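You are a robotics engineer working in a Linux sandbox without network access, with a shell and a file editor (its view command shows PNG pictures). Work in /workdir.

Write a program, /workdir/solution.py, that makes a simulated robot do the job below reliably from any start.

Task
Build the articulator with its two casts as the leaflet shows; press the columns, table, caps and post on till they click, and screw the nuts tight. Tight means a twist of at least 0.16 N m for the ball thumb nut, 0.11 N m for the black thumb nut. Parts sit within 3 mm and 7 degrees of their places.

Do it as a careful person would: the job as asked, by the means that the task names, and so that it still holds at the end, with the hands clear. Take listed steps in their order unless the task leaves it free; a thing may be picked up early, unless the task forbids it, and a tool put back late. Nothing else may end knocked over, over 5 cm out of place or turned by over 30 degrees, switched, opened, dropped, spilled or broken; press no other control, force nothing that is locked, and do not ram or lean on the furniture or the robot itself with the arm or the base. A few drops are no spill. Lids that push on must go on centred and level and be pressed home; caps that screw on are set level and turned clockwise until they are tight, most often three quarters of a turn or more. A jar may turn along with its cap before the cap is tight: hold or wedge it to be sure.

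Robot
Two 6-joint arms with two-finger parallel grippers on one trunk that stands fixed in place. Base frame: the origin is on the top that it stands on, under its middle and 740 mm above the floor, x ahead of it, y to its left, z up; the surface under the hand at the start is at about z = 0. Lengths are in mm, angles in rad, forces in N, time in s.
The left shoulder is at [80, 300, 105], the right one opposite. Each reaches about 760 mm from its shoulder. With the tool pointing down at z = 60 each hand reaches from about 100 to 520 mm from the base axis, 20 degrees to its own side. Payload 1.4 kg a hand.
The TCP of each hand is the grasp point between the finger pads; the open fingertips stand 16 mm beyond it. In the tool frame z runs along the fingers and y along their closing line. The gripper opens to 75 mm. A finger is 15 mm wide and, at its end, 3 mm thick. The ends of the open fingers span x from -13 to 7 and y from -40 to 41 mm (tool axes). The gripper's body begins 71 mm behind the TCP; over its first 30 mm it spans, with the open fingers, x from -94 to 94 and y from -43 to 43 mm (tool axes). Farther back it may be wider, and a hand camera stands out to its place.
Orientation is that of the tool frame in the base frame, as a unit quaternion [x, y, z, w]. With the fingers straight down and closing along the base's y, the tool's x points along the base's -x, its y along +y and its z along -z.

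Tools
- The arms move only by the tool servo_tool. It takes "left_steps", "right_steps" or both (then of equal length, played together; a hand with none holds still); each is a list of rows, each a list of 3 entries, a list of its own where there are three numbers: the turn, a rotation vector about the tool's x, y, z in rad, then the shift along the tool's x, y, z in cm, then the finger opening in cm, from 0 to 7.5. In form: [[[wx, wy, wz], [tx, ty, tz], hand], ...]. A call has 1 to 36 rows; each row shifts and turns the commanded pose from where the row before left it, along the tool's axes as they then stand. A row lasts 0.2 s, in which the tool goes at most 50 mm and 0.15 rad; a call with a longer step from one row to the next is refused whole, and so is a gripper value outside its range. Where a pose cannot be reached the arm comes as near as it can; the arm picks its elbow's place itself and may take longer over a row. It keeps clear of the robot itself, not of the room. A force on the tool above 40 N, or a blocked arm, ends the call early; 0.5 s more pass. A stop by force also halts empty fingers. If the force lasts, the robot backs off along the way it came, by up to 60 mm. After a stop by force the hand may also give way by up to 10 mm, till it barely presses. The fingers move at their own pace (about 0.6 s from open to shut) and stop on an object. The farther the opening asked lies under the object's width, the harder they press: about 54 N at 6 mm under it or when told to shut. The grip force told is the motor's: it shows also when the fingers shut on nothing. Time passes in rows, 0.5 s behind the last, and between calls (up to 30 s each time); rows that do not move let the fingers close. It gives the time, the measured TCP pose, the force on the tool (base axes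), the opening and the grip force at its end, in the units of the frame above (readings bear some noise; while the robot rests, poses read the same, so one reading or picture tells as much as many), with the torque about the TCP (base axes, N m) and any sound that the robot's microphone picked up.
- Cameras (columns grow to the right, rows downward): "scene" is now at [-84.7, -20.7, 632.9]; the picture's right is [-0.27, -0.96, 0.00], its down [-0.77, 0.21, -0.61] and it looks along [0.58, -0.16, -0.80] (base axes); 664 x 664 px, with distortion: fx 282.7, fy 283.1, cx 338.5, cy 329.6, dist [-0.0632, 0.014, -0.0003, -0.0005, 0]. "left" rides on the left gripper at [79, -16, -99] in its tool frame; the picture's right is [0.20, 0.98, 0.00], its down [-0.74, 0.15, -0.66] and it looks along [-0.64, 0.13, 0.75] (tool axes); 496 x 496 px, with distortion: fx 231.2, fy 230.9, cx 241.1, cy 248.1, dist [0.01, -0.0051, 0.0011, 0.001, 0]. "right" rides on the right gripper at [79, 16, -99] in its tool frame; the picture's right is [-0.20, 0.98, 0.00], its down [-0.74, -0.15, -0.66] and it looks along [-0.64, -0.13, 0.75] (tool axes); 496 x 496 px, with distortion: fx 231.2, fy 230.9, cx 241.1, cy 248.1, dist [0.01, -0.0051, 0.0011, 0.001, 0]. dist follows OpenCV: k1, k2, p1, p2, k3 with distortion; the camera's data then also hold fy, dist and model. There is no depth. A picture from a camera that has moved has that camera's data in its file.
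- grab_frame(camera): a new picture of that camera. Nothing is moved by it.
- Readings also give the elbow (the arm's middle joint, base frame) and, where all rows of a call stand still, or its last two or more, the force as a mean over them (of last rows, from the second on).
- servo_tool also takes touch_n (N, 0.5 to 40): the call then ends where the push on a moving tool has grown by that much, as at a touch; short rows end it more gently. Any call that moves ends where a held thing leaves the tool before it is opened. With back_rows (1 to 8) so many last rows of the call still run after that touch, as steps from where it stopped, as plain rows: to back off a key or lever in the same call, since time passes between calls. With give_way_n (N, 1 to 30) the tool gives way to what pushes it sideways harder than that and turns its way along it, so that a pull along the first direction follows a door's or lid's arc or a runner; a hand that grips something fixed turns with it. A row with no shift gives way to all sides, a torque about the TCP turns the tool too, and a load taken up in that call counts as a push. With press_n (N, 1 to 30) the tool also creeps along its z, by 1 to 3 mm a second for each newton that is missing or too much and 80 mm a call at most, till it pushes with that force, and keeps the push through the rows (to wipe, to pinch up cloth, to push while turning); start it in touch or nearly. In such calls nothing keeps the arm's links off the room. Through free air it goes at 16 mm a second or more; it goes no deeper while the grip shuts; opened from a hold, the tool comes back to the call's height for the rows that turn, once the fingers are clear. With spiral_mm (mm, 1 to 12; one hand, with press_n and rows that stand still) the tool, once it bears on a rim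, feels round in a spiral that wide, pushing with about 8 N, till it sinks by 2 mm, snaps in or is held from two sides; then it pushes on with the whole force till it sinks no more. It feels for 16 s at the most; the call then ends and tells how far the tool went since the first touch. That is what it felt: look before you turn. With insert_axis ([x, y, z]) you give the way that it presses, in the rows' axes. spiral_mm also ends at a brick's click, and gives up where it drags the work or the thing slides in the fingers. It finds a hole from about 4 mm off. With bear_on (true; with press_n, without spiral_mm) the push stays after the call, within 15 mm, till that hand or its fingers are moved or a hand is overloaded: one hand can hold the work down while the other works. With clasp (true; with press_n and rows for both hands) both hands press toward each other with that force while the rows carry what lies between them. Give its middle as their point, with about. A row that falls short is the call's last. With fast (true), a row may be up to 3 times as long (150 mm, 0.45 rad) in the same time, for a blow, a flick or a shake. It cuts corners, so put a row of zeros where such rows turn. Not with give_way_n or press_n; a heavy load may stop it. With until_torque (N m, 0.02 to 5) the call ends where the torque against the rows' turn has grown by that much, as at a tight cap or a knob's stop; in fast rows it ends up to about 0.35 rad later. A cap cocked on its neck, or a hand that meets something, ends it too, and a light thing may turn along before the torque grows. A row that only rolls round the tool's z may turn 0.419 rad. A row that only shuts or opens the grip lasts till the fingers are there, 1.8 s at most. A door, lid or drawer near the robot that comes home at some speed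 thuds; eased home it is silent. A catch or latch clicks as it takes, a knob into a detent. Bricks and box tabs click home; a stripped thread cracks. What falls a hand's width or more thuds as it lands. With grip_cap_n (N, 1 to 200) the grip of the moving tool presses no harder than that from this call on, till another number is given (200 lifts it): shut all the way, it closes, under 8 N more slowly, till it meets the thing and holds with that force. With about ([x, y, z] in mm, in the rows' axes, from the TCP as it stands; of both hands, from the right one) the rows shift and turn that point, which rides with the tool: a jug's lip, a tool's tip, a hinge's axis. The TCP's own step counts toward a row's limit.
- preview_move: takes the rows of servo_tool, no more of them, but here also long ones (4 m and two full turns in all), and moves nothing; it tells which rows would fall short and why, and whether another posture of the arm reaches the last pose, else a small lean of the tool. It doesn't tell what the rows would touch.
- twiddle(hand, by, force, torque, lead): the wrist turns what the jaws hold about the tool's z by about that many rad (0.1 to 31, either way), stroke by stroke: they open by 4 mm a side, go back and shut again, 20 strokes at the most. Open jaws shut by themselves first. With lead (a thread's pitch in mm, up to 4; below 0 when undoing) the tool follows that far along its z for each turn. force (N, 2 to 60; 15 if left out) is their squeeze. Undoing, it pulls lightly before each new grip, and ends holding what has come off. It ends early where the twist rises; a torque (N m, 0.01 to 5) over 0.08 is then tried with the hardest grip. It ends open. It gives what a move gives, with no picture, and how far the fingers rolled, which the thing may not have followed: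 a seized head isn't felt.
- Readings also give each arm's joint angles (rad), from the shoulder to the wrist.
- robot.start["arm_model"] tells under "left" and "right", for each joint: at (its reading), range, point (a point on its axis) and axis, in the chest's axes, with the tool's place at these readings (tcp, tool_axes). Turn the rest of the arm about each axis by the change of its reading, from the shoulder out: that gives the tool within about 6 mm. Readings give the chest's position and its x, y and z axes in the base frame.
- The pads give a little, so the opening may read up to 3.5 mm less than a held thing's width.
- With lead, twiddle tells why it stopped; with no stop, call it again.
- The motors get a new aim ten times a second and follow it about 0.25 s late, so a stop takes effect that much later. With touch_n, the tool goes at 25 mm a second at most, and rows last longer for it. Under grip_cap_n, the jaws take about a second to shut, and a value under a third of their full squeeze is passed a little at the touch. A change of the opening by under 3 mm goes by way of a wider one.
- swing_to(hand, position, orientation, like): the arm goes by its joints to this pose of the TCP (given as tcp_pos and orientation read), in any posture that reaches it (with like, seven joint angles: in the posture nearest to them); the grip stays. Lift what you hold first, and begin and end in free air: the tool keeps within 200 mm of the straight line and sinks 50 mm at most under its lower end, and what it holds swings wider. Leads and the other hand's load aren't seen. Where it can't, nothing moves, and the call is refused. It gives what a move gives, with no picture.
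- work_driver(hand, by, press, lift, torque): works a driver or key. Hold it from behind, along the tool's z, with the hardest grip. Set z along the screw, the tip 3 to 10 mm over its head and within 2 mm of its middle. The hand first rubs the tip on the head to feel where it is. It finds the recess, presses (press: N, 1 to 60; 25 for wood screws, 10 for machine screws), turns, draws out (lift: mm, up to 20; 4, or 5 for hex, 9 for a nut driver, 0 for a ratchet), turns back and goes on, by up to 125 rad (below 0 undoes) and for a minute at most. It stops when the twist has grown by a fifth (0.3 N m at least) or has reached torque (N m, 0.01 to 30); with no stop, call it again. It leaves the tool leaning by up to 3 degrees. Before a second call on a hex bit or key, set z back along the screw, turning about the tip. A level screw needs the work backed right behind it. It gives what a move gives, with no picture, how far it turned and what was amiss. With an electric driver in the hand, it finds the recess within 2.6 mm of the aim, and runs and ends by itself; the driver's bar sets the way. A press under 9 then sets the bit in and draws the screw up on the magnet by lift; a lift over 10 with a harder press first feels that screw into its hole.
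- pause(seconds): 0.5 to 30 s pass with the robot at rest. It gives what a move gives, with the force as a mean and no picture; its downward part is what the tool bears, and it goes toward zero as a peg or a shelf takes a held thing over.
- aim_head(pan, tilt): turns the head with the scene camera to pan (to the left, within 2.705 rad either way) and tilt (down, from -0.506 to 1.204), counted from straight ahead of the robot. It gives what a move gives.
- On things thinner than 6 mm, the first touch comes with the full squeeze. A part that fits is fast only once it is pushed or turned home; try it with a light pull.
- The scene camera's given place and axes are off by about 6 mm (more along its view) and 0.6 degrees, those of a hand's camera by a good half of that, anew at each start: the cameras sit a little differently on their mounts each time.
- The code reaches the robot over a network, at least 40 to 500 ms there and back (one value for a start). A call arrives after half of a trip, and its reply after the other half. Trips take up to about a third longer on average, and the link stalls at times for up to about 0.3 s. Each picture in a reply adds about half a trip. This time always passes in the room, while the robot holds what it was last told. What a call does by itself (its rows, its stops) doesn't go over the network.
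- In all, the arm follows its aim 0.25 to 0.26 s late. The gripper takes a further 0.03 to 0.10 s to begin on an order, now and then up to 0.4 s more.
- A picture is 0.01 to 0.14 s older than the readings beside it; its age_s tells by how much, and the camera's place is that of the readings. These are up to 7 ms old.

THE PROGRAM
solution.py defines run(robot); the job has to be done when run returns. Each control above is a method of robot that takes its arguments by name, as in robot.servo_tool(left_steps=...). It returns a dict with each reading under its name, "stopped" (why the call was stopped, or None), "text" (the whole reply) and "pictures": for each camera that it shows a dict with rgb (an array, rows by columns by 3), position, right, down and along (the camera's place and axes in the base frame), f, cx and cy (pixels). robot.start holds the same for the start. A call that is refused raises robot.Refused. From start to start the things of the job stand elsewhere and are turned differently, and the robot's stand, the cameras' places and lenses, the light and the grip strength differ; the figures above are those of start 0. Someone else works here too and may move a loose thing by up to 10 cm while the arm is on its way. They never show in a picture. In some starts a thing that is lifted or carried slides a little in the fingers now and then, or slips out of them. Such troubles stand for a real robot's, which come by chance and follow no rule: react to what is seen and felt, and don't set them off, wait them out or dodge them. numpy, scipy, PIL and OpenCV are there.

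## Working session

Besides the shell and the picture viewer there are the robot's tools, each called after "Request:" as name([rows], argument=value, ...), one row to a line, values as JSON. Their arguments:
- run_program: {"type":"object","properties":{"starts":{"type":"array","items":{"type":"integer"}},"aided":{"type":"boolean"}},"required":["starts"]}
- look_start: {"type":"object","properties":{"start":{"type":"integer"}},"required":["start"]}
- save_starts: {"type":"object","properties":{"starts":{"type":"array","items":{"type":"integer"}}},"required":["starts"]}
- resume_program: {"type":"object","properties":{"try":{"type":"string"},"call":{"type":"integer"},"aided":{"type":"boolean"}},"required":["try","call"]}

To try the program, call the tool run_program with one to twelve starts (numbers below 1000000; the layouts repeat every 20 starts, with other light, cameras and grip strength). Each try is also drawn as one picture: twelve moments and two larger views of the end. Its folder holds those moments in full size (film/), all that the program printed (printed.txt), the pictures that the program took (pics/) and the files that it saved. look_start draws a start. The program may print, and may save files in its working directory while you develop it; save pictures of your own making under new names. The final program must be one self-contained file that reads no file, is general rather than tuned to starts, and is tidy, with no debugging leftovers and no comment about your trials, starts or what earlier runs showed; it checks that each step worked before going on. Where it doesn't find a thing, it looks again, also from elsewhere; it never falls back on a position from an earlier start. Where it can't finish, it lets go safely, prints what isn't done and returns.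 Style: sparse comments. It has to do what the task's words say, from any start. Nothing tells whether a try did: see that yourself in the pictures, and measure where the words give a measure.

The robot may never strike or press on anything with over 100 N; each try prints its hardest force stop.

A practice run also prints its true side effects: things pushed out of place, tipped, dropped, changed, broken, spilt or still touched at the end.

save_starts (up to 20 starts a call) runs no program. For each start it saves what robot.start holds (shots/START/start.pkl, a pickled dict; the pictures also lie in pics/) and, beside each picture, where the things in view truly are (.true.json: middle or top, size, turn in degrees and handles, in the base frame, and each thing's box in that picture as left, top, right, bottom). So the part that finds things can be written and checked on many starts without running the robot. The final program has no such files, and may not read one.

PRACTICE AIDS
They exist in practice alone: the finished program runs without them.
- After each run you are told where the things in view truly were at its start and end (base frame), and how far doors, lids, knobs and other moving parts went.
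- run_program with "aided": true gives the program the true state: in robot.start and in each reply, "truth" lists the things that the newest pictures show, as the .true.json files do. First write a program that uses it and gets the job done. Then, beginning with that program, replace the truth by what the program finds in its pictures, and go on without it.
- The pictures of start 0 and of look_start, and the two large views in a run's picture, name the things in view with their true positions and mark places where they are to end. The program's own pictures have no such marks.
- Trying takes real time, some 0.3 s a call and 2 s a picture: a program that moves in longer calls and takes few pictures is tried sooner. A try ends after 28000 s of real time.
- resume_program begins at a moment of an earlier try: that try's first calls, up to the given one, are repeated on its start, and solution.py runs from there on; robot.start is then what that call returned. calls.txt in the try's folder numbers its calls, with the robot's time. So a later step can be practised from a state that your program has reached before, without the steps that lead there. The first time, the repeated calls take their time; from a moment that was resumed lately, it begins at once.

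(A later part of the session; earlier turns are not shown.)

```bash
cd /workdir; cat src/h_arms.py src/i_plan.py
```

```text
# ---------------------------------------------------------------- moving

DOWN = np.diag([-1., 1., -1.])
MAST = (np.zeros(3), np.array([-30., 0, 600]), 45)


class Trouble(Exception):
    """A step did not work."""


class Defeat(Exception):
    """The job cannot go on."""


def pointing(yaw, pitch):
    """Tool axes with the fingers pitched forward from straight down."""
    return rot(UP * yaw) @ rot((0, -pitch, 0)) @ DOWN


def above(world, hand, T, height, near=None, lean=1., room=.04):
    """The joint readings for a pose over T that leans forward as little as the arm needs; None out of reach."""
    chain, pitch = world.chains[hand], 0.
    side = cross(unit((T[:3, 3] - chain.point[0]) * (1, 1, 0)), UP)
    while pitch < lean:
        q = world.joints(hand, nudge(T, np.r_[height * UP, pitch * side]), near)
        if chain.room(q) > room:
            return q
        pitch += min(room + .003 - chain.room(q), .06)
    return None


def from_rod(points, rod):
    a, b, radius = rod
    share = np.clip((points - a) @ (b - a) / ((b - a) @ (b - a)), 0, 1)
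    return np.linalg.norm(points - a - share[:, None] * (b - a), axis=1).min(initial=1e3) - radius


class Space:
    """What a hand and its load have to keep clear of: the things, the robot, and all that lies behind the board."""
    FAR = 30.

    def __init__(self, world, hand, gap, load=None, without=(), alone=False, floor=0.):
        self.world, self.hand, self.floor, self.stride = world, hand, floor, 24 if load else 40
        self.bodies = [(hand_shape(hand, round(gap)), np.eye(4))]
        if load:
            self.bodies.append((world.shape(load), world.relative(load, hand)[0]))
        self.corners = np.concatenate([carry(T, shape.cloud[::3]) for shape, T in self.bodies[1:]] + [self.bodies[0][0].corners])
        self.things = [(world.shape(n), world.at(n)) for n in world.things() if n not in ('board', load, *without)]
        self.cloud = np.concatenate([np.empty((0, 3))] + [carry(T, shape.cloud) for shape, T in self.things])
        self.sparse = self.cloud[thinned(self.cloud, 12)]
        self.rods = [MAST, world.rods(hand)[0]]
        if not alone:
            other = HANDS[hand == 'left']
            self.rods += world.rods(other) + [(*carry(world.at(other), [(0, 0, -30), (0, 0, -110)]), 100)]
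        self.board = world.at('board') if world.known('board') else None

    def clearance(self, q):
        T, joints = self.world.tool(self.hand, q)
        corners = carry(T, self.corners)
        least = min(from_rod(corners, rod) for rod in self.rods)
        for a, b in ((2, 3), (3, 5)):
            least = min(least, from_rod(self.sparse, (joints[a], joints[b], 50)))
        if self.board is not None:
            local = carry(inv(self.board), corners)
            ground = BOARD.low[2] * (abs(local[:, :2]) > BOARD.high[:2] + 4).any(1)
            least = min(least, (local[:, 2] - ground).min() - self.floor, BACK - (local[:, 0] * np.sign(self.board[0, 0])).max())
        for shape, local in self.bodies:
            least = shape.distance(carry(inv(T @ local), self.cloud), min(least, self.FAR))
        for shape, place in self.things if least < 6 else ():
            least = shape.distance(carry(inv(place), corners), least)
        return least

    def walk(self, nodes, ends):
        """Joint readings along straight legs with their clearances; None if they come too near something."""
        path, first, last = [(nodes[0], ends[0])], *(self.world.tool(self.hand, q)[0][:3, 3] for q in (nodes[0], nodes[-1]))
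        for a, b in zip(nodes, nodes[1:]):
            done = 0
            while done < 1:
                T, J, _ = self.world.chains[self.hand].forward(path[-1][0])
                rate = J @ (b - a)
                step = np.clip(4 + 1.2 * path[-1][1], 6, self.stride)
                done = min(1, done + 1 / max(norm(rate[:3]) / step, norm(rate[3:]) / min(step / 120, .135), 1e-6))
                q = a + (b - a) * done
                here, clear = self.world.tool(self.hand, q)[0][:3, 3], self.clearance(q)
                if clear < min(14, ends[0] - 1 + .15 * norm(here - first), ends[1] - 1 + .15 * norm(here - last)):
                    return None
                path.append((q, clear))
        return [q for q, _ in path[1:]]

    def route(self, start, goal):
        """A free way between two postures: straight, else over raised poses, else by chance."""
        world, hand, chance = self.world, self.hand, np.random.default_rng(0)
        ends, heights = [self.clearance(q) for q in (start, goal)], (0, 25, 50, 90, 140)
        out, back = ([[]] + [[above(world, hand, world.tool(hand, q)[0], h, q) for h in sorted({25, top})] for top in heights[1:]]
                     for q in (start, goal))
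        ways = [out[i] + back[k][::-1] for i, k in sorted(product(range(5), repeat=2), key=sum)]
        for _ in range(100):
            jitter = [q + chance.normal(size=6) * (.15, .25, .25, .3, .1, .2) - .25 * np.eye(6)[1] for q in (start, goal)]
            ways.append(out[chance.integers(2)] + jitter + back[chance.integers(2)])
        for vias in ways:
            if all(world.chains[hand].room(q) > .03 for q in vias):
                path = self.walk([start, *vias, goal], ends)
                if path is not None:
                    return path
        raise Trouble(f'no free way for the {hand} hand')


class Arms:
    """Moves the hands to true poses, and keeps track of the commanded ones, of their loads and of what is heard."""

    def __init__(self, robot, world):
        self.robot, self.world, self.aim, self.heard = robot, world, dict(world.read), []
        self.opening, self.load, self.balked, self.fallen = dict.fromkeys(HANDS, 75.), dict.fromkeys(HANDS), set(), set()

    def listen(self, reply):
        self.heard += re.findall('snap|click|pop|crack', str(reply.get('heard', '')))
        return reply

    def clicked(self):
        return self.heard[-1:] in (['snap'], ['click'])

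    def play(self, hand, path, free=True, **options):
        """Runs rows through a list of joint readings and openings. In free air the next move starts from the readings."""
        world, aim, rows, pace = self.world, self.aim[hand], [], 2 if options.get('fast') else 1
        for goal in path:
            if np.isscalar(goal):
                self.opening[hand] = float(np.clip(goal, 0, 75))
            T = aim if np.isscalar(goal) else world.chains[hand].forward(goal)[0]
            step, aim = (inv(aim) @ T).round(9), T
            count = int(max(norm(step[:3, 3]) / 49, norm(rotvec(step)) / .148) / pace) + 1
            turn, shift = rotvec(step) / count, step[:3, 3] / count / 10
            rows += [[turn.tolist(), (rot(-turn * k) @ shift).tolist(), self.opening[hand] / 10] for k in range(count)]
        for i in range(0, len(rows), 36):
            reply = self.listen(self.robot.servo_tool(**{hand + '_steps': rows[i:i + 36]}, **options))
            world.sense(reply)
            if reply['stopped']:
                break
        self.aim[hand] = world.read[hand] if free or reply['stopped'] or 'out of reach' in reply['text'] else aim
        if self.load[hand] and world.gap[hand] < 3:
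            name, self.load[hand] = self.load[hand], None
            world.forget(name)
            self.fallen.add(name)
            self.balked.discard(name)
            raise Trouble(f'the {name} slipped out of the {hand} hand')
        return reply

    def line(self, hand, *goals, step=12., **options):
        """Goes along straight lines from the commanded pose through true poses; a number among them is a new opening."""
        world, path = self.world, []
        q = world.chains[hand].solve(self.aim[hand], world.q[hand])
        q = world.q[hand] if q is None else q
        start = world.tool(hand, q)[0]
        for goal in goals:
            if np.isscalar(goal):
                path.append(goal)
                continue
            way = between(start, goal)
            count = int(max(norm(way[:3]), 130 * norm(way[3:])) / step) + 1
            for k in range(count):
                q = above(world, hand, nudge(start, way * (k + 1) / count), 0, q, .12, .005)
                if q is None:
                    raise Trouble(f'out of reach of the {hand} hand')
                path.append(q)
            start = goal
        return self.play(hand, path, **options)

    def lift(self, hand, height, *first):
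        q = above(self.world, hand, self.world.at(hand), height, self.world.q[hand])
        if q is not None or first:
            self.line(hand, *first, self.world.at(hand) if q is None else self.world.tool(hand, q)[0], step=8)

    def travel(self, hand, goal, opening=None, floor=0.):
        """Goes round whatever is in the way to the joint readings goal."""
        if goal is None:
            raise Trouble(f'out of reach of the {hand} hand')
        if opening is not None and not self.load[hand]:
            self.opening[hand] = float(opening)
        for _ in range(3):
            space = Space(self.world, hand, max(self.world.gap[hand], self.opening[hand]), self.load[hand], floor=floor)
            if not self.play(hand, space.route(self.world.q[hand], goal))['stopped']:
                return
        raise Trouble(f'the {hand} hand is blocked')

    def park(self, hand, floor=0.):
        """Draws a hand back to its own side."""
        goal = np.array([-.35, -.15, 1.6, 1.3, np.pi / 2, 0])
        if abs(self.world.q[hand] - goal).max() > .1:
            self.travel(hand, goal, floor=floor)


# ---------------------------------------------------------------- choosing grips

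Stance = namedtuple('Stance', 'cost pose')
Plan = namedtuple('Plan', 'cost hand grip grasp pose')
PAD = np.array([.5, 0, 13.5])
SLANT = 1.08
DEAR = 20.


def grasp(grip, way, pitch):
    """The hand's pose in a part's frame."""
    R, height = pointing(way - np.pi / 2, pitch), grip.low + 2.8 * np.cos(pitch) + 5.7 * abs(np.sin(pitch))
    return pose((grip.x, grip.y, min(height, grip.high - 1) if abs(pitch) < 1 else (grip.low + grip.high) / 2) - R @ PAD, R)


def slant(T):
    return np.pi - tilt_of(T)


def alike(T, turns):
    """The poses in which a part looks as it does at T."""
    return [T @ flat(yaw=2 * np.pi * k / (turns or 24)) for k in range(turns or 24)]


def nearest(T, turns, like):
    """Of the poses in which a part looks as it does at T, the one nearest to like."""
    yaw = yaw_of(inv(T) @ like)
    return T @ flat(yaw=np.round(yaw * turns / (2 * np.pi)) * 2 * np.pi / turns if turns else yaw)


def priced(poses, extra=0.):
    """The poses in which a hand could work at the board, each with a cost for its lean."""
    return [Stance(extra + .45 * slant(T) + 2 * T[2, 1] ** 2, T) for T in poses if slant(T) < SLANT and abs(T[2, 1]) < .5]


def stance(space, options, rise, limit=DEAR):
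    """The cheapest of the options that is free and in reach, also when raised by rise."""
    world, hand, found, best = space.world, space.hand, [], None
    chain = world.chains[hand]
    for cost, T in options:
        q = world.joints(hand, T) if cost < limit else None
        high = world.joints(hand, raised(T, rise), q) if chain.room(q) > .06 else None
        if chain.room(high) > .03:
            room = min(chain.room(q), chain.room(high))
            found.append((cost + 2 * max(.2 - room, 0) + .08 * q[5] ** 2 + .15 * (q[4] - np.pi / 2) ** 2 + max(1.1 - q[2], 0), T, q))
    for cost, T, q in sorted(found, key=lambda f: f[0]):
        if cost < limit and space.clearance(q) > .8:
            clear = min(space.clearance(world.joints(hand, raised(T, h), q)) for h in (7, (7 + rise) / 2, rise))
            cost += .06 * max(8 - clear, 0) + .3 * max(3 - clear, 0)
            if clear > 1.2 and cost < limit:
                best, limit = Stance(cost, T), cost
    return best


def plan_move(world, name, rise, options, end_rise):
    """The best hand and grip for taking a part to one of the hand's poses that options(grasp) lists, or None."""
    part, best, limit = PARTS[name], None, DEAR
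    sources = alike(world.at(name) @ flat(yaw=heading(world.at(name)[2]) * (part.turns == 0)), part.turns)
    spaces = {(hand, grip): [Space(world, hand, min(grip.width + 14, 75), alone=True),
                             Space(world, hand, min(grip.width + 8, 75), without=[name], alone=True)]
              for hand, grip in product(HANDS, part.grips)}
    for pitch, grip in product(np.radians(sorted(range(176, -177, -8), key=abs)), part.grips):
        for way in [np.pi / 2] if grip.way is None else [grip.way, grip.way + np.pi]:
            G = grasp(grip, way, pitch)
            picks = priced([T @ G for T in sources], .15 * part.grips.index(grip))
            ends = options(G) if picks else []
            for hand in HANDS if ends else ():
                pick = stance(spaces[hand, grip][0], picks, rise, limit - min(end.cost for end in ends))
                end = pick and stance(spaces[hand, grip][1], ends, end_rise, limit - pick.cost)
                if end:
                    limit = pick.cost + end.cost
                    best = Plan(limit, hand, grip, G, pick.pose)
    return best


def free_spots(world, name):
    """Empty places on the board, the nearest to the base first."""
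    board = world.at('board')
    cloud = np.concatenate([carry(world.at(n), world.shape(n).cloud[::3]) for n in world.things() if n not in ('board', name)])
    spots = [pose(carry(board, (x, y, 0))) for x, y in product(range(-100, 101, 25), range(-300, 301, 25))]
    room = [np.linalg.norm(cloud[:, :2] - T[:2, 3], axis=1).min() - world.shape(name).radius for T in spots]
    cost = [norm(T[:3, 3] - world.at('base')[:3, 3]) + 8 * max(35 - r, 0) for T, r in zip(spots, room)]
    return [spots[i] for i in np.argsort(cost)]


def restings(world, name, G, spots):
    """The hand's poses that set a part down as upright as the grasp allows, and turned so that it is easy to take again."""
    shape, found = SHAPES[name], []
    for lean in {min(slant(G), lean) for lean in (SLANT - .01, .8, .5, .2)}:
        T = shape.lying(toward(G[:3, 2], -UP, slant(G) - lean))
        rest = shape.settle(T[2, :3])
        cost = 3 * angle(rest, UP) + 2 * angle(rest, T[2, :3])
        for spot, swing in product(spots, alike(np.eye(4), 16)):
            end = spot @ swing @ T
            facing = (1 - end[:3, 0] @ world.at('base')[:3, 0]) * bool(TURNS[name]) if rest[2] > .9 else (1 + end[0, 2]) * (rest[2] > -.9)
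            found += priced([raised(end, 1) @ G], cost + .5 * facing)
    return found
```

```bash
cd /workdir; cat src/k_job.py
```

```text
# ---------------------------------------------------------------- the job

TRIES = 14


class Job:
    def __init__(self, robot):
        self.world, self.chance = World(robot.start, SHAPES), np.random.default_rng(0)
        self.arms = Arms(robot, self.world)
        self.eyes = Eyes(robot, self.world, self.arms)

    def seat_of(self, name):
        return self.world.at(PARTS[name].on) @ pose(PARTS[name].seat)

    def miss(self, name, target=None):
        """How far a part is from its seat, or from another target."""
        T = self.world.at(name)
        return between(nearest(self.seat_of(name) if target is None else target, PARTS[name].turns, T), T)

    def on_peg(self, name):
        if not (self.world.known(name) and self.world.known(PARTS[name].on)) or name in self.arms.load.values():
            return False
        off, pin = self.miss(name), name in PINS
        aside = off[:2] + cross(off[3:], SHAPES[name].middle * pin)[:2]
        return norm(aside) < 2.5 and off[2] < PARTS[name].depth and norm(off[3:]) < .1

    def in_place(self, name):
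        if name in self.eyes.fast:
            return self.world.known(name)
        return PARTS[name].joint in ('rest', 'pin') and self.on_peg(name) and self.miss(name)[2] < 2.5

    def due(self):
        return [name for name in PARTS if not self.in_place(name)]

    def fasten(self, name):
        self.world.attach(name, PARTS[name].on)
        self.eyes.fast.add(name)

    def top(self, name, T):
        """How far a part stands up above the fingertips of a hand at T."""
        return carry(self.world.at(name), SHAPES[name].corners)[:, 2].max() - carry(T, PAD)[2] + 3

    def reach(self, name, plan):
        """Brings the open fingers round a part by sight."""
        world, arms, eyes, hand, turns = self.world, self.arms, self.eyes, plan.hand, TURNS[name]
        like = plan.pose @ inv(plan.grasp)

        def goal(height=0.):
            if not world.known(name) or norm(world.at(name)[:3, 3] - like[:3, 3]) > 12:
                raise Trouble(f'the {name} is not where it was')
            T = nearest(world.at(name), turns, like) @ plan.grasp
            return nudge(T, np.r_[height * unit(UP - T[2, 1] * T[:3, 1]), 0, 0, 0])

        arms.park(HANDS[hand == 'left'])
        top = self.top(name, plan.pose)
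        arms.travel(hand, above(world, hand, goal(max(top + 12, 40)), 0), min(plan.grip.width + 14, 75))
        world.loosen(name, spread(1, 0, 0, .03) * (world.nodes[name].parent == 'board'))
        eyes.confirm(hand, name)
        arms.line(hand, goal(min(top + 3, 15)), goal(5))
        eyes.look(hand)
        arms.line(hand, goal(), step=3)

    def take(self, name, plan, rise):
        world, arms, hand, turns = self.world, self.arms, plan.hand, TURNS[name]
        self.reach(name, plan)
        arms.play(hand, [0], False, grip_cap_n=200)
        if not -4.5 < world.gap[hand] - plan.grip.width < 2:
            world.loosen(name, spread(4, 0, 0, .1))
            raise Trouble(f'missed the {name}')
        twin = self.eyes.twin(name)
        if twin and (world.gap[hand] > TWIN_GAP) != (name == 'incisal table') and abs(plan.grasp[2, 1]) < .1:
            world.swap(name, twin)
            raise Trouble(f'this is the {twin}')
        if world.nodes[name].parent != 'board':
            world.loosen(world.root(name), spread(1, 0, 0, .015))
        # The fingers have centred the part and squared it to their pads.
        seen, middle, doubt = world.relative(name, hand)[0], carry(plan.grasp, PAD), world.doubt(name, hand)
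        meant = nearest(inv(plan.grasp), turns, seen)
        middle = carry(inv(meant), PAD) if turns == 0 else middle
        R = rot((0, between(meant, seen)[4], 0)) @ meant[:3, :3]
        world.put(name, hand, pose(carry(seen, middle) * (1, 0, 1) - R @ middle, R), np.zeros(6))
        world.loosen(name, np.hypot((.8, .3, .6, .008, .012, .008), doubt * (1, 0, 1, 0, 1, 0)), middle)
        arms.load[hand] = name
        if rise:
            arms.lift(hand, rise)

    def carrying(self, hand, target, like):
        """The hand's pose near like that brings its load to target."""
        name = self.arms.load[hand]
        local = self.world.relative(name, hand)[0]
        T = nearest(target, TURNS[name], like @ local) @ inv(local)
        if norm(T[:3, 3] - like[:3, 3]) > 15:
            raise Trouble(f'the {name} or its place has moved')
        return T

    def watch(self, hand):
        """Looks at the load and at what it goes onto."""
        name, due = self.arms.load[hand], self.due()
        match = self.eyes.look(hand).matches.get(name)
        for other in self.due():
            if other not in due or not self.world.known('base'):
                raise Trouble(f'the {other} has lost its place')
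        if telling(match) and match.edge < .5 and name not in self.arms.balked:
            self.arms.balked.add(name)
            raise Trouble(f'the {name} has turned in the fingers')

    def align(self, hand, target, like, height):
        """Brings the load down to a height over its target by sight."""
        for _ in range(3):
            goal = self.carrying(hand, target(), like)
            self.arms.line(hand, raised(goal, height + 6), raised(goal, height), step=6)
            self.watch(hand)
            off = self.miss(self.arms.load[hand], raised(target(), height))
            print('  off', off[:3], np.degrees(off[3:]), 'in hand', self.world.nodes[self.arms.load[hand]].local[:3, 3])
            if norm(off[:2]) < 3.5 and off[2] > -4 and norm(off[3:]) < .04:
                return

    def bring(self, hand, like, height):
        self.arms.park(HANDS[hand == 'left'])
        self.arms.travel(hand, above(self.world, hand, like, height + 12))
        self.watch(hand)

    def release(self, hand, parent):
        world, arms, name = self.world, self.arms, self.arms.load[hand]
        arms.load[hand] = None
        arms.balked.discard(name)
        world.attach(name, parent)
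        world.loosen(name, spread(.7, 1.5, .02, .02))
        arms.lift(hand, self.top(name, world.at(hand)) + 8, raised(world.at(hand), -.5), world.gap[hand] + 9)
        self.eyes.confirm(hand, name)

    def spots(self, name):
        spots = free_spots(self.world, name)
        return [spots[i] for i in self.chance.choice(30, 5, replace=False)]

    def set_down(self, hand):
        world, name = self.world, self.arms.load[hand]
        local = world.relative(name, hand)[0]
        space = Space(world, hand, min(world.gap[hand] + 9, 75), without=[name], alone=True)
        place = stance(space, restings(world, name, inv(local), self.spots(name)), 15)
        if not place:
            raise Trouble(f'no place to set the {name} down')
        target = raised(place.pose @ local, -1)
        self.bring(hand, place.pose, 7)
        self.align(hand, lambda: target, place.pose, 7)
        self.arms.line(hand, raised(self.carrying(hand, target, place.pose), -3), step=2, free=False, touch_n=10)
        self.release(hand, 'board')

    def lower(self, hand, like):
        """Lowers the load from just over its seat. A part that bears on a tip or rim is slid over once; a pin goes in by stages."""
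        world, arms, name = self.world, self.arms, self.arms.load[hand]
        part = PARTS[name]
        rest, pin = THREAD * (part.joint == 'screw'), part.joint == 'pin'
        slid = pin
        for push in range(4 + pin):
            goal, off = self.carrying(hand, self.seat_of(name), like), self.miss(name)
            if push and part.depth - 4 < off[2] < part.depth + 2:
                if slid:
                    return False
                arms.line(hand, nudge(goal, np.r_[-1.5 * unit(off[:2]), off[2] - 3, 0, 0, 0]), step=.7, free=False)
                slid = True
            end = rest - 4 if not pin else max(off[2] - 55, -4) if push else part.depth - 12
            arms.line(hand, raised(goal, min(off[2] - 3, part.depth + 2)), raised(goal, end), step=2.5 + 2 * pin, free=False, touch_n=14)
            if arms.clicked() and part.joint == 'click':
                return True
            world.loosen('base', spread(.5, 0, 0, .006))
            self.watch(hand)
            off = self.miss(name)
            aside = norm(off[:2])
            print('  seen', off[:3], np.degrees(off[3:]))
            if pin and not push and aside > 2.8:
                return False
            if aside < (6 if pin else 2.5) and off[2] < (rest + .8 + (aside < .9) if rest else 3.5 if push > pin and part.joint != 'click' else 1.8):
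                return True
        return False

    def fit(self, hand, like):
        arms, name = self.arms, self.arms.load[hand]
        part = PARTS[name]
        self.bring(hand, like, part.depth + 7)
        for _ in range(5):
            arms.heard.clear()
            self.align(hand, lambda: self.seat_of(name), like, part.depth + 7)
            if self.lower(hand, like):
                return self.finish(hand, like)
        arms.balked.add(name)
        arms.lift(hand, part.depth + 8)
        if name in PLAIN and name in arms.fallen:
            self.world.flip(name)
        raise Trouble(f'the {name} does not go on')

    def finish(self, hand, like, again=False):
        """Presses a part home if it has yet to click, lets it go, and checks how it sits."""
        world, arms, name = self.world, self.arms, self.arms.load[hand]
        part = PARTS[name]

        def seated(sigma):
            world.expect(name, part.on, nearest(pose(part.seat), part.turns, world.relative(name, part.on)[0]), sigma)

        if part.joint == 'click' and not arms.clicked():
            arms.line(hand, raised(self.carrying(hand, self.seat_of(name), like), -12), step=2, free=False)
        if part.joint == 'click' and arms.clicked():
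            world.loosen(name, spread(1, 1, .01, .01))
            world.loosen('base', spread(.5, 0, 0, .006))
            seated(spread(.7, 1, .02, 1))
        self.release(hand, part.on)
        print('  ends', world.nodes[name].local[:3, 3], np.degrees(rotvec(world.nodes[name].local)))
        if not self.on_peg(name):
            raise Trouble(f'the {name} does not sit right')
        if part.joint == 'click' and self.miss(name)[2] < (2.5 if arms.clicked() else 1 if again else -9):
            self.fasten(name)
        if self.in_place(name):
            seated(spread(.3, .4, .004, 1) if part.joint == 'click' else spread(.8, .6, .008, 1))
        if name in COVERS:
            self.fasten(COVERS[name])

    def twisting(self, name):
        """The plan for the hand that can turn farthest about a nut, and its poses along a stroke."""
        world, grip, best = self.world, PARTS[name].grips[0], (None, [])
        G = grasp(grip, np.pi / 2, 0)
        for hand in HANDS:
            space, run = Space(world, hand, grip.width + 12, without=[name], alone=True), []
            poses = [T @ G for T in alike(self.seat_of(name), 0)[::-1]]
            postures = [above(world, hand, T, THREAD, lean=.06, room=.01) for T in poses]
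            free = [q is not None and abs(q[5]) < 1.9 and space.clearance(q) > 1 for q in postures]
            for T, ok in list(zip(poses, free)) * 2:
                run = run + [T] if ok else []
                best = (hand, run) if len(run) > len(best[1]) else best
        if len(best[1]) < 4:
            raise Trouble(f'no room to turn the {name}')
        return Plan(0, best[0], grip, G, best[1][0]), best[1]

    def screw(self, name):
        """Turns a nut down stroke by stroke, bearing on it a little so that nothing under it is pulled off.
        The fingers slip before the thread could strip. Once it is snug, they squeeze harder till the twist is enough."""
        world, arms = self.world, self.arms
        plan, run = self.twisting(name)
        hand, squeeze, snug, idle, heights = plan.hand, 14 + 70 * TIGHT[name], False, [.09], []
        print('  range', hand, len(run))
        self.reach(name, plan)
        while self.on_peg(name) and name not in self.eyes.fast and (len(heights) < 10 or heights[-1] < heights[-10] - .4):
            poses = [nearest(world.at(name), 0, T @ inv(plan.grasp)) @ plan.grasp for T in run[:5 if snug else None]]
            low = world.at(hand)[2, 3] - poses[0][2, 3] - (1.5 if snug else 3.5)
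            reply = arms.line(hand, 0, *[raised(T, low) for T in poses], step=36, free=False, fast=True, grip_cap_n=squeeze)
            done = int(np.argmin([norm(between(T, world.at(hand))[3:]) for T in poses]))
            arms.line(hand, raised(world.at(hand), -1), plan.grip.width + 10, *poses[done::-1], step=36, fast=True)
            world.nodes[name].local = raised(world.nodes[name].local, -done / 24 * (not snug))
            world.loosen(name, spread(.05, .4, .002, 0))
            world.loosen('base', spread(1, 0, 0, .02))
            self.eyes.look(hand, [name])
            heights.append(self.miss(name)[2])
            twist = reply[hand + '_moment'][2] - np.median(idle)
            print('  stroke', done, self.miss(name)[:3], 'twist', twist, squeeze, 'base', world.nodes['base'].local[:2, 3], np.degrees(yaw_of(world.nodes['base'].local)).round(2))
            if reply['stopped']:
                continue
            if heights[-1] > 2:
                idle.append(reply[hand + '_moment'][2])
            elif snug and twist > TIGHT[name] + .07:
                self.fasten(name)
            elif snug and twist > .05:
                squeeze = min(squeeze + 5, 55)
            else:
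                snug = twist > .05
        arms.lift(hand, self.top(name, world.at(hand)) + 8)

    def make_room(self, name):
        """For a part that cannot be taken: looks at it again, and moves a loose neighbour away."""
        world = self.world
        self.eyes.inspect(name)
        cloud = carry(world.at(name), SHAPES[name].cloud)
        gaps = {other: SHAPES[other].distance(carry(inv(world.at(other)), cloud), 60) for other in self.due()
                if other != name and world.known(other) and world.nodes[other].parent == 'board'}
        for other in sorted(gaps, key=gaps.get)[:3]:
            spots = self.spots(other)
            plan = gaps[other] < 45 and plan_move(world, other, 15, lambda G: restings(world, other, G, spots), 15)
            if plan:
                self.take(other, plan, 15)
                return self.set_down(plan.hand)
        raise Trouble(f'no way to take the {name}')

    def add(self, name):
        """Takes the next action toward seating a part."""
        world, arms, part = self.world, self.arms, PARTS[name]
        for hand, load in arms.load.items():
            if load and (load != name or load in arms.balked):
                return self.set_down(hand)
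        if part.joint == 'screw' and self.on_peg(name):
            return self.screw(name)

        def seatings(G, lift=0.):
            return priced([raised(T, lift) @ G for T in alike(self.seat_of(name), part.turns)])

        if name not in arms.load.values():
            rise = 42 if world.nodes[name].parent == 'rack' else 15 + max(part.depth - self.miss(name)[2], 0) * (norm(self.miss(name)[:2]) < 15)
            spots, again = self.spots(name), part.joint == 'click' and self.on_peg(name)
            plan = (plan_move(world, name, rise, seatings, part.depth + 8)
                    or plan_move(world, name, rise, lambda G: restings(world, name, G, spots), 15))
            if not plan:
                return self.make_room(name)
            arms.heard.clear()
            self.take(name, plan, rise * (not again))
            if again:
                return self.finish(plan.hand, world.at(plan.hand), again)
        hand = world.nodes[name].parent
        space = Space(world, hand, min(world.gap[hand] + 9, 75), without=[name], alone=True)
        place = stance(space, seatings(inv(world.nodes[name].local), 2.5), part.depth + 3)
        return self.fit(hand, place.pose) if place else self.set_down(hand)

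    def free_hands(self):
        """Opens and lifts a hand that has shut without a load."""
        for hand in HANDS:
            if not self.arms.load[hand] and self.arms.opening[hand] == 0:
                self.arms.lift(hand, 30, max(self.world.gap[hand] + 12, 30))

    def work(self):
        tries = Counter()
        self.eyes.discover()
        while self.due():
            name = self.due()[0]
            tries[name] += 1
            if tries[name] > TRIES:
                raise Defeat(f'giving up on the {name}')
            try:
                self.free_hands()
                self.eyes.search()
                if self.due()[:1] == [name]:
                    self.add(name)
            except Trouble as trouble:
                print(trouble)

    def wind_up(self, hand):
        """Sets down what a hand still holds, and draws it back."""
        for step in (self.free_hands, lambda: self.arms.load[hand] and self.set_down(hand), lambda: self.arms.park(hand)):
            try:
                step()
            except Trouble as trouble:
                print(trouble)


def run(robot):
    job = Job(robot)
    try:
        job.work()
    except (Trouble, Defeat, robot.Refused) as trouble:
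        print(trouble)
    for hand in HANDS:
        job.wind_up(hand)
    print('Not done: ' + ', '.join(job.due()) if job.due() else 'The articulator is built.')
```

```bash
cd /workdir; cat src/f_view.py src/g_hunt.py
```

```text
# ---------------------------------------------------------------- fitting pictures

Edges = namedtuple('Edges', 'pixel normal length move outward')
Match = namedtuple('Match', 'edge length tint share')


def weighted(matches):
    matches = list(matches)
    return sum(m.edge * m.length for m in matches) / max(sum(m.length for m in matches), 1)


def matched(match):
    return match is not None and match.edge > (.62 if match.tint > .3 else .8)


def telling(match):
    """Whether enough of a thing should show to say that it is not there."""
    return match is not None and match.share > .45 and match.length > 45


class View:
    """Fits the things to one picture and so corrects the world."""

    def __init__(self, world, camera, data):
        self.world, self.picture, self.hand = world, Picture(data), camera if camera in HANDS else None
        self.camera, self.matches = camera + ' camera' if self.hand else camera, {}
        if self.hand:
            world.follow(camera, self.picture.told @ inv(world.mounts[camera]), world.q[camera])
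        elif not world.known(camera):
            world.put(camera, None, self.picture.told, (4, 4, 4, .006, .006, .006))
        self.arms = [(world.limbs(hand), np.eye(4), 5) for hand in HANDS if hand != camera]
        self.balance()

    def balance(self):
        """Sets the picture's colours right by the board."""
        if self.world.known('board'):
            points = carry(self.world.at('board'), BOARD.skin[0][BOARD.skin[1][:, 2] > .9][::4])
            points = points[self.clear(points)]
            if len(points) > 12:
                self.picture.balance(BOARD_COLOUR / np.median(self.picture.sample(self.pixels(points)), axis=0))

    def pixels(self, points):
        return self.picture.project(carry(inv(self.world.at(self.camera)), points))

    def clear(self, points, without=None):
        """Which of the points the camera sees."""
        world, C = self.world, self.world.at(self.camera)
        local = carry(inv(C), points)
        seen = (local[:, 2] > 25) & (np.hypot(local[:, 0], local[:, 1]) < 1.75 * local[:, 2])
        seen &= self.picture.inside(self.picture.project(local))
        blockers = [(world.shape(n), world.at(n), -.25) for n in world.things() if n not in ('board', without)]
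        blockers += [(world.shape(h), world.at(h), 1.2 if h == self.hand else 8) for h in HANDS if h != without]
        for shape, T, margin in blockers + self.arms:
            i, back = np.flatnonzero(seen), inv(T)
            if len(i):
                seen[i] = ~shape.hides(carry(back, C[:3, 3]), carry(back, points[i]), margin)
        return seen

    def visible(self, names):
        """For each thing the edge samples and skin samples that should show, and their share of all."""
        world, eye, samples, points = self.world, self.world.at(self.camera)[:3, 3], [], [np.empty((0, 3))]
        for name in names:
            T, shape = world.at(name), world.shape(name)
            near = carry(inv(T), eye)
            skin = np.flatnonzero((unit(near - shape.skin[0]) * shape.skin[1]).sum(1) > .35)
            samples += [shape.showing(near), skin[:0] if name in HANDS + ('board',) else skin[::len(skin) // 120 + 1]]
            points += [carry(T, shape.point[samples[-2]]), carry(T, shape.skin[0][samples[-1]])]
        seen = self.clear(np.concatenate(points), self.hand if self.hand in names else None)
        seen = np.split(seen, np.cumsum([len(i) for i in samples]))
        return {name: (samples[2 * k][seen[2 * k]], samples[2 * k + 1][seen[2 * k + 1]], seen[2 * k].mean())
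                for k, name in enumerate(names) if seen[2 * k].sum() >= 12}

    def motion(self, T, local):
        """Pixels of a thing's points, and how they move with a step of its pose T (camera axes)."""
        points = carry(T, local)
        pixel = self.picture.project(points)
        slope = (self.picture.project(points[:, None] + .1 * np.eye(3)) - pixel[:, None]).transpose(0, 2, 1) * 10
        return pixel, np.concatenate([slope, cross((points - T[:3, 3])[:, None], slope)], 2)

    def edges(self, shape, T, index):
        pixel, move = self.motion(T, shape.point[index])
        along, outward = (np.einsum('nij,nj->ni', move[:, :, :3], v @ T[:3, :3].T)
                          for v in (shape.step[index], unit(shape.n1[index] + shape.n2[index])))
        normal = unit(along[:, ::-1] * (1, -1))
        return Edges(pixel, normal, np.minimum(np.linalg.norm(along, axis=1), 4), move, (outward * normal).sum(1))

    def search(self, shown, cover, chance):
        """A beam search along the directions in which the things' place in the picture is least sure.
        Returns the step of the states and what stays of their covariance, or None where they are sure."""
        world, lines, skins = self.world, [], []
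        values, vectors = np.linalg.eigh(cover)
        root = vectors * np.sqrt(np.maximum(values, 0))
        for name, (index, skin, _) in shown.items():
            (T, J), shape = world.relative(name, self.camera), world.shape(name)
            edges, (spots, shift) = self.edges(shape, T, index), self.motion(T, shape.skin[0][skin])
            lines.append((edges.pixel, edges.normal, edges.length, edges.move @ (J @ root)))
            skins.append((spots, shape.skin[2][skin], shift @ (J @ root)))
        lines, skins = ([np.concatenate(c) for c in zip(*rows)] for rows in (lines, skins))
        pixel, normal, length, move = (c[np.random.default_rng(0).permutation(len(c))[:300]] for c in lines)
        spots, colours, shift = (c[np.random.default_rng(0).permutation(len(c))[:120]] for c in skins)
        across = np.einsum('ni,nik->nk', normal, move) * np.sqrt(length / length.sum())[:, None]
        sizes, ways = (part[:7] for part in np.linalg.svd(across, full_matrices=False)[1:])
        if sizes[0] < .9:
            return None
        move, shift = ((m @ ways.T).reshape(-1, len(ways)).T.astype(np.float32) for m in (move, shift))
        best, width = np.zeros((1, len(ways))), np.full(len(ways), 1.1)
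        for blur, keep in ((6, 200), (6, 200), (3, 150), (3, 100), (1.5, 40), (1.5, 10), (1.5, 1)):
            if sizes[0] > 1.2 * blur or blur < 2:
                count = int(np.clip(np.prod(np.maximum(3 * sizes / blur, 1)) * 6, 300, 3500))
                trials = np.r_[best, best[chance.integers(len(best), size=count)] + chance.normal(size=(count, len(ways))) * width]
                score = self.picture.edge_score(pixel + (trials @ move).reshape(len(trials), -1, 2), normal, length / length.mean(), blur)
                score += .4 * self.picture.tint_score(spots + (trials @ shift).reshape(len(trials), -1, 2), colours)
                best = trials[np.argsort(.003 * (trials ** 2).sum(1) - score)[:keep]]
                width = np.minimum(.45 * blur / np.maximum(sizes, 1e-6), .5)
        left = np.minimum((.1 * sizes[0] + .5) / np.maximum(sizes, 1e-6), 1)
        taken = root @ (ways * np.sqrt(1 - left ** 2)[:, None]).T
        return root @ (best[0] @ ways), cover - taken @ taken.T

    def measure(self, name, shown, reach):
        """What a thing's edges tell of its pose in the camera's frame: information and pull."""
        (T, J), shape, (index, skin, share) = self.world.relative(name, self.camera), self.world.shape(name), shown
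        edges = self.edges(shape, T, index)
        offset, strength, contrast = self.picture.find_edges(edges.pixel, edges.normal, reach)
        offset = offset + .2 * np.tanh(2 * contrast)
        A = np.c_[np.einsum('ni,nij->nj', edges.normal, edges.move), np.tanh(2 * contrast), edges.outward]
        weight = edges.length * 1.2 * strength ** 2 / (strength ** 2 + 100) / (1 + (offset / (reach / 3.5)) ** 2) ** 2
        H, pull = A.T @ (A * weight[:, None]), A.T @ (weight * offset)
        biases = H[:6, 6:] @ np.linalg.inv(H[6:, 6:] + np.diag([1 / .15 ** 2, 1 / .12 ** 2]))
        H, pull = H[:6, :6] - biases @ H[6:, :6], pull[:6] - biases @ pull[6:]
        grain = .25 * norm(carry(T, shape.middle)) / self.picture.focal[0]
        flaws = np.linalg.inv(np.eye(6) + H * np.square(np.r_[[grain] * 3, [.001 + .5 * grain / shape.radius] * 3]))
        length = edges.length.sum() + 1e-6
        tint = self.picture.tint_score(self.picture.project(carry(T, shape.skin[0][skin])), shape.skin[2][skin])
        match = Match(edges.length @ ((abs(offset) < 1) & (strength > 3)) / length, length, tint if len(skin) else 1., share)
        return J, flaws @ H, flaws @ pull, match

    def fit(self, names, boldness=1.5, seed=0):
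        """Updates the world with these things' edges, and returns how well each matched."""
        world, total, chance = self.world, np.zeros(self.world.size), np.random.default_rng(seed)
        rough, shown = world.cover * boldness, self.visible(names)
        for _ in range(2):
            found = self.search(shown, rough, chance) if shown else None
            if found is None:
                break
            step, rough = found
            world.apply(step)
            total += step
            shown = self.visible(names)
        if not shown:
            return {}
        for reach in (3.5, 3, 2.3, 2):
            found = {name: self.measure(name, samples, reach) for name, samples in shown.items()}
            J = np.concatenate([f[0] for f in found.values()])
            HJ = np.concatenate([f[1] @ f[0] for f in found.values()])
            pull = np.concatenate([f[2] for f in found.values()])
            reachable = world.cover @ J.T
            gain = np.linalg.solve((np.eye(len(J)) + HJ @ reachable).T, reachable.T).T
            step = gain @ (pull + HJ @ total) - total
            world.apply(step)
            total += step
        cover = world.cover - gain @ HJ @ world.cover
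        world.cover = (cover + cover.T) / 2
        return {name: f[3] for name, f in found.items()}

    def quality(self, matches):
        """How well the picture matched, leaving out one loose thing that may have been moved."""
        roots = {name: self.world.root(name) for name in matches}
        rests = [[m for name, m in matches.items() if roots[name] != root] for root in set(roots.values()) - {'board'}]
        return max([weighted(matches.values())] + [weighted(rest) - .08 for rest in rests if sum(m.length for m in rest) > 400])

    def best_fit(self, names, good=.78, least=.6, tries=(1.5, 3, 8)):
        """Fits more boldly till the match is good. A poor match leaves the world as it was."""
        before, best = self.world.save(), None
        for seed, boldness in enumerate(tries):
            self.world.restore(before)
            matches = self.fit(names, boldness, seed)
            if best is None or self.quality(matches) > best[0] + .02:
                best = self.quality(matches), matches, self.world.save()
            if best[0] >= good or not matches:
                break
        self.world.restore(best[2] if best[0] >= least else before)
        return best[1]

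    def face(self, name):
        """Takes a plain knob to be the other way up if the end that shows says so: only its foot has a hole."""
        shape, eye = SHAPES[name], self.world.relative(self.camera, name)[0][:3, 3]
        top, ring = eye[2] > shape.middle[2], circle(1, n=8)
        points = carry(self.world.at(name), np.c_[np.r_[1.3 * ring, 5.4 * ring], np.full(16, top * shape.high[2])])
        if name in PLAIN and abs(unit(eye - shape.middle)[2]) > .45 and self.clear(points, name).all():
            hole, rim = self.picture.sample(self.pixels(points)).reshape(2, 8, 3).sum(2)
            if (hole.mean() < .8 * np.median(rim)) == top:
                self.world.flip(name)

    def find_board(self):
        """Finds the place where a rectangle of the board's size covers most of its colour."""
        cell, best = 6, (0, None)
        grid = np.stack(np.meshgrid(np.arange(40, 660, cell), np.arange(-620, 620, cell), -BOARD.low[2], indexing='ij'), -1)[:, :, 0]
        points = grid.reshape(-1, 3)
        evidence = (self.picture.tint('board')[self.picture.cells(self.pixels(points))] - .25) * self.clear(points)
        offsets = np.stack(np.meshgrid(*[np.arange(-64, 65) * cell] * 2, 0, indexing='ij'), -1)[:, :, 0]
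        for yaw in np.arange(-np.pi / 2, np.pi / 2, .025):
            inside = (abs(carry(flat(yaw=-yaw), offsets))[..., :2] < BOARD.high[:2]).all(-1).astype(float)
            score = cv2.filter2D(evidence.reshape(grid.shape[:2]), -1, inside, borderType=cv2.BORDER_CONSTANT) / inside.sum()
            if score.max() > best[0]:
                best = score.max(), flat(*points[score.argmax()], yaw)
        if best[0] > .08:
            self.world.put('board', None, best[1], spread(50, .5, .002, .2))
            self.world.expect('board', self.camera, self.world.relative('board', self.camera)[0], (3, 3, 3, .01, .01, .01))
            self.balance()
        return best[0] > .08


# ---------------------------------------------------------------- finding missing things

GREYS = ('white', 'steel', 'black')
BACK = BOARD.high[0] + 45
WAYS = np.array([rot(UP * 2.4 * k) @ (np.sqrt(1 - z * z), 0, z) for k, z in enumerate(np.linspace(-.99, .99, 96))])
Guess = namedtuple('Guess', 'parent local sigma pivot handicap')
Finding = namedtuple('Finding', 'merit name match world')


def draw(weights, count):
    """So many indices, spread evenly over the weights."""
    total = np.cumsum(weights)
    return np.searchsorted(total, (np.arange(count) + .5) / count * total[-1])


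def ground(points):
    """The height of the board or of the table at these places in the board's frame."""
    return BOARD.low[2] * (abs(points[..., :2]) > BOARD.high[:2]).any(-1)


@lru_cache(None)
def aspect(shape, way):
    """What shows of a shape from one of WAYS, about its middle: both ends of 48 short edges, 32 points on its skin
    and 16 just outside its outline; the skin's colours; its size."""
    eye, around = shape.middle + 220 * WAYS[way], np.c_[circle(1, n=16), np.zeros(16)] @ toward(UP, WAYS[way]).T
    edge = shape.showing(eye)
    length = np.linalg.norm(cross(shape.step[edge], WAYS[way]), axis=1) * ~shape.hides(eye, shape.point[edge])
    facing = np.maximum(shape.skin[1] @ WAYS[way], 0) * ~shape.hides(eye, shape.skin[0])
    edge, skin = edge[draw(length, 48)], draw(facing, 32)
    halo = shape.corners[(shape.corners @ around.T).argmax(0)] + 3.5 * around
    points = np.r_[shape.point[edge], shape.point[edge] + unit(shape.step[edge]), shape.skin[0][skin], halo] - shape.middle
    return points.astype(np.float32), np.searchsorted(shape.colours, shape.skin[2][skin]), facing.sum()


class Hunt:
    """Looks all over one picture for a thing, in what the known things leave unexplained. Works in the board's frame."""
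    CELL = 4

    def __init__(self, view, name, chance):
        world, picture, self.shape = view.world, view.picture, SHAPES[name]
        self.view, self.world, self.name, self.chance = view, world, name, chance
        self.camera = world.relative(view.camera, 'board')[0]
        self.eye, cells = self.camera[:3, 3], np.arange(self.CELL / 2, picture.size, self.CELL)
        rays = cv2.undistortPoints((np.array(list(product(cells, cells)))[:, None, ::-1] - picture.centre) / picture.focal, np.eye(3), picture.dist)
        rays = np.insert(rays[:, 0], 2, 1, axis=1) @ self.camera[:3, :3].T
        self.rays = rays / np.maximum(-rays[:, 2:], .05)
        floor = self.eye + self.rays * self.eye[2]
        self.tops, bare = ground(floor), np.ones(len(floor))
        explained = np.where(self.spread_out(self.tops < 0), picture.tint('white'), picture.tint('board'))
        for other in world.things()[1:] + list(HANDS):
            shape, T = world.shape(other), world.relative(other, 'board')[0]
            free = shape.sight(carry(inv(T), self.eye), carry(inv(T), floor), 1.5)
            bare[free < 1] = np.minimum(bare[free < 1], .25 * (other not in HANDS))
            self.tops[free < 1] = np.maximum(self.tops, self.eye[2] * (1 - free) - 1.5)[free < 1]
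            where = np.flatnonzero(self.spread_out(free < 1))
            for colour in () if other in HANDS else shape.colours:
                explained[where] = np.maximum(explained[where], picture.tint(colour)[where])
        tints, bare = np.array([picture.tint(colour) for colour in self.shape.colours]), self.spread_out(bare)
        self.evidence = (tints * (1 - explained) * (bare > 0) - (1 - tints) * bare).astype(np.float32)
        self.main, self.behind = self.evidence[self.shape.colours.index(self.shape.colour)], self.spread_out(self.tops - 5)

    def spread_out(self, coarse):
        size = self.view.picture.size
        return cv2.resize(coarse.reshape(size // self.CELL, -1).astype(np.float32), (size, size), interpolation=cv2.INTER_NEAREST).ravel()

    def nearby(self, points):
        ahead = points[..., 0] * np.sign(self.world.at('board')[0, 0])
        return (ahead < BACK + 10) & (abs(points[..., :2]) < BOARD.high[:2] + 150).all(-1)

    def aspects(self, R, middle):
        ways, which = np.unique((((self.eye - middle)[:, None] @ R)[:, 0] @ WAYS.T).argmax(1), return_inverse=True)
        return [np.array(column)[which] for column in zip(*[aspect(self.shape, way) for way in ways])]

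    def cues(self, R, middle, blur):
        """For many poses, given as axes and middles: their edges, their colour, its spill round them, and their size."""
        picture, back = self.view.picture, inv(self.camera)
        points, colours, size = self.aspects(R, middle)
        pixels = picture.project(points @ (back[:3, :3] @ R).transpose(0, 2, 1).astype(np.float32) + carry(back, middle)[:, None].astype(np.float32))
        cells = picture.cells(pixels)
        shown = ((points @ R[:, 2, :, None])[..., 0] + middle[:, 2:] > self.behind[cells]) & picture.inside(pixels, 0)
        edge = picture.edge_score(pixels[:, :48], (pixels[:, 48:96] - pixels[:, :48])[..., ::-1] * (1, -1), shown[:, :48], blur)
        tint = (self.evidence[colours, cells[:, 96:128]] * shown[:, 96:128]).mean(1)
        return edge, tint, np.maximum(self.main[cells[:, 128:]], 0).mean(1), size

    def appraise(self, R, middle, blur):
        edge, tint, spill, size = self.cues(R, middle, blur)
        return (edge + .6 * (tint - spill)) * size ** .15

    def scatter(self, count, poses, free):
        """Random poses that cover a pixel of the thing's main colour."""
        shape, chance, size = self.shape, self.chance, self.view.picture.size
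        weight = np.maximum(cv2.resize(self.main.reshape(size, size), (size // self.CELL,) * 2, interpolation=cv2.INTER_AREA).ravel() + .15, 0) ** 3
        floor = self.eye + self.rays * (self.eye[2] - self.tops[:, None])
        hint = self.world.nodes[self.name]
        if hint.parent:
            weight *= .05 + np.exp(-np.square(floor - carry(hint.local, shape.middle))[:, :2].sum(1) / 130 ** 2)
        i = draw(weight * self.nearby(floor) + 1e-9, count)
        R = Rotation.from_rotvec(chance.uniform(0, 2 * np.pi, (count, 1)) * UP).as_matrix() @ np.array(poses)[chance.integers(len(poses), size=count), :3, :3]
        R = Rotation.from_rotvec(chance.normal(size=(count, 3)) * chance.choice((.1, .3, .8), (count, 1)) * free).as_matrix() @ R
        points, colours, _ = self.aspects(R, floor[i])
        pick = ((np.array(shape.colours)[colours] == shape.colour) + chance.random(colours.shape)).argmax(1)
        arm = (R @ points[np.arange(count), 96 + pick, :, None])[..., 0]
        height = arm[:, 2] - (R[:, 2] @ (shape.outermost - shape.middle).T).min(1)
        middle = self.eye + self.rays[i] * (self.eye[2] - height[:, None]) - arm
        return R, middle - self.rays[i] * np.where(free & (chance.random(count) < .6), self.tops[i], ground(middle))[:, None]

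    def guesses(self, poses, free):
        """The likeliest poses, found by many climbers. Unless free, they keep lying on the ground."""
        shape, chance, effort = self.shape, self.chance, 1 + 3 * free + (len(poses) > 1)
        starts = [self.scatter(4000, poses, free) for _ in range(effort)]
        R, middle, score = (np.concatenate(c) for c in zip(*[(*start, self.appraise(*start, 6)) for start in starts]))
        sigma = np.r_[5, 5, .05 * free, np.array([free, free, 1]) * min(7 / shape.radius, .3)]

        def best(count, cell):
            order = np.argsort(-score)
            axes = R[order][:, :, 2:] if TURNS[self.name] == 0 else abs(R[order]) if TURNS[self.name] == 2 else R[order]
            return order[np.sort(thinned(np.c_[middle[order], shape.radius * axes.reshape(len(R), -1)], cell))[:count]]

        for blur, count, reach in [(6, 60, 1), (6, 40, .7), (3, 25, .45), (3, 12, .3), (1.5, 6, .15)]:
            for _ in range(1 + free):
                keep, tries = best(count * effort, 12), 900 // count
                step = (chance.normal(size=(len(keep), tries, 6)) * sigma * reach * (np.arange(tries) > 0)[:, None]).reshape(-1, 6)
                R, middle = np.repeat(R[keep], tries, axis=0), np.repeat(middle[keep], tries, axis=0)
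                R, middle = Rotation.from_rotvec(step[:, 3:]).as_matrix() @ R, middle + step[:, :3] * (1, 1, 0) + step[:, 2:3] * (middle - self.eye)
                score = self.appraise(R, middle, blur)
                keep = score.reshape(-1, tries).argmax(1) + np.arange(len(keep)) * tries
                R, middle, score = R[keep], middle[keep], score[keep]
        return [pose(middle[k] - R[k] @ shape.middle, R[k]) for k in best(2 + effort, 20) if score[k] > .7 * score.max()]

    def candidates(self, anyhow):
        """What to try: the thing's own places, then all over the ground."""
        world, name, part, turn = self.world, self.name, PARTS.get(self.name), min(3 / self.shape.radius, .15)
        if part and world.nodes[name].parent and world.known(part.on):
            loose = min(part.depth / 3, 3)
            yield Guess(part.on, raised(pose(part.seat), loose), spread(1, loose, .03, .03), part.depth * UP, -.06)
        taken = [world.nodes[pin].local[1, 3] for pin in PINS if world.nodes[pin].parent == 'rack']
        for y in RACK_HOLES if name in PINS and world.known('rack') else ():
            if all(abs(y - other) > 12 for other in taken):
                yield Guess('rack', flat(0, y), spread(.6, .2, .05, 0), 20 * UP, -.1)
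        for poses, free in [(rests(name)[:1], False)] * (name not in PINS) + [(rests(name), False), (rests(name), True)] * anyhow:
            guesses = self.guesses(poses, free)
            for T in guesses + [T @ self.shape.reversal for T in guesses[:2] if anyhow and name not in PLAIN]:
                sigma = spread(3, 3, turn, turn) if free else spread(3, .05, .001, turn)
                yield Guess('board', T, sigma, self.shape.middle, .05 * free + .02 * (T[2, 2] < .7))

    def plausible(self):
        """Whether the thing could lie as it is put: near the board, inside nothing, not afloat, and standing out in the picture."""
        world, shape, T = self.world, self.shape, self.world.relative(self.name, 'board')[0]
        points = carry(T, shape.cloud)
        low = (points[:, 2] - ground(points)).min()
        gap = min([world.shape(other).distance(carry(world.relative('board', other)[0], points), 9)
                   for other in world.things()[1:] if world.root(other) != world.root(self.name)], default=9)
        _, tint, spill, _ = self.cues(T[None, :3, :3], carry(T, shape.middle)[None], 3)
        borne = gap < 5 or low < 5 and (shape.footings @ T[2, :3]).max() > .97
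        return (self.nearby(points.mean(0)) and low > -6 and gap > -4.5 and borne and spill[0] < .4
                and (tint[0] > .1 or shape.colour in GREYS[:2]))

    def findings(self, anyhow, lenient):
        """The candidates that match the picture once they are fitted to it. The world stays as it was."""
        world, name, before, found = self.world, self.name, self.world.save(), []
        for parent, local, sigma, pivot, handicap in list(self.candidates(anyhow)):
            world.put(name, parent, local, np.zeros(6))
            world.loosen(name, sigma, pivot)
            matches = self.view.fit(world.family(name))
            match, edge = matches.get(name), weighted(matches.values())
            needed = (.85 if self.shape.colour in GREYS[:2] and self.shape.radius < 80 else .74) - .08 * lenient + handicap
            if match and edge > needed and match.tint > (.25 if edge > .9 else .45) and match.share > .4 and (parent != 'board' or self.plausible()):
                self.view.face(name)
                found.append(Finding((edge - .6 - 2 * handicap + .15 * match.tint) * match.length, name, match, world.save()))
            world.restore(before)
        return found
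```

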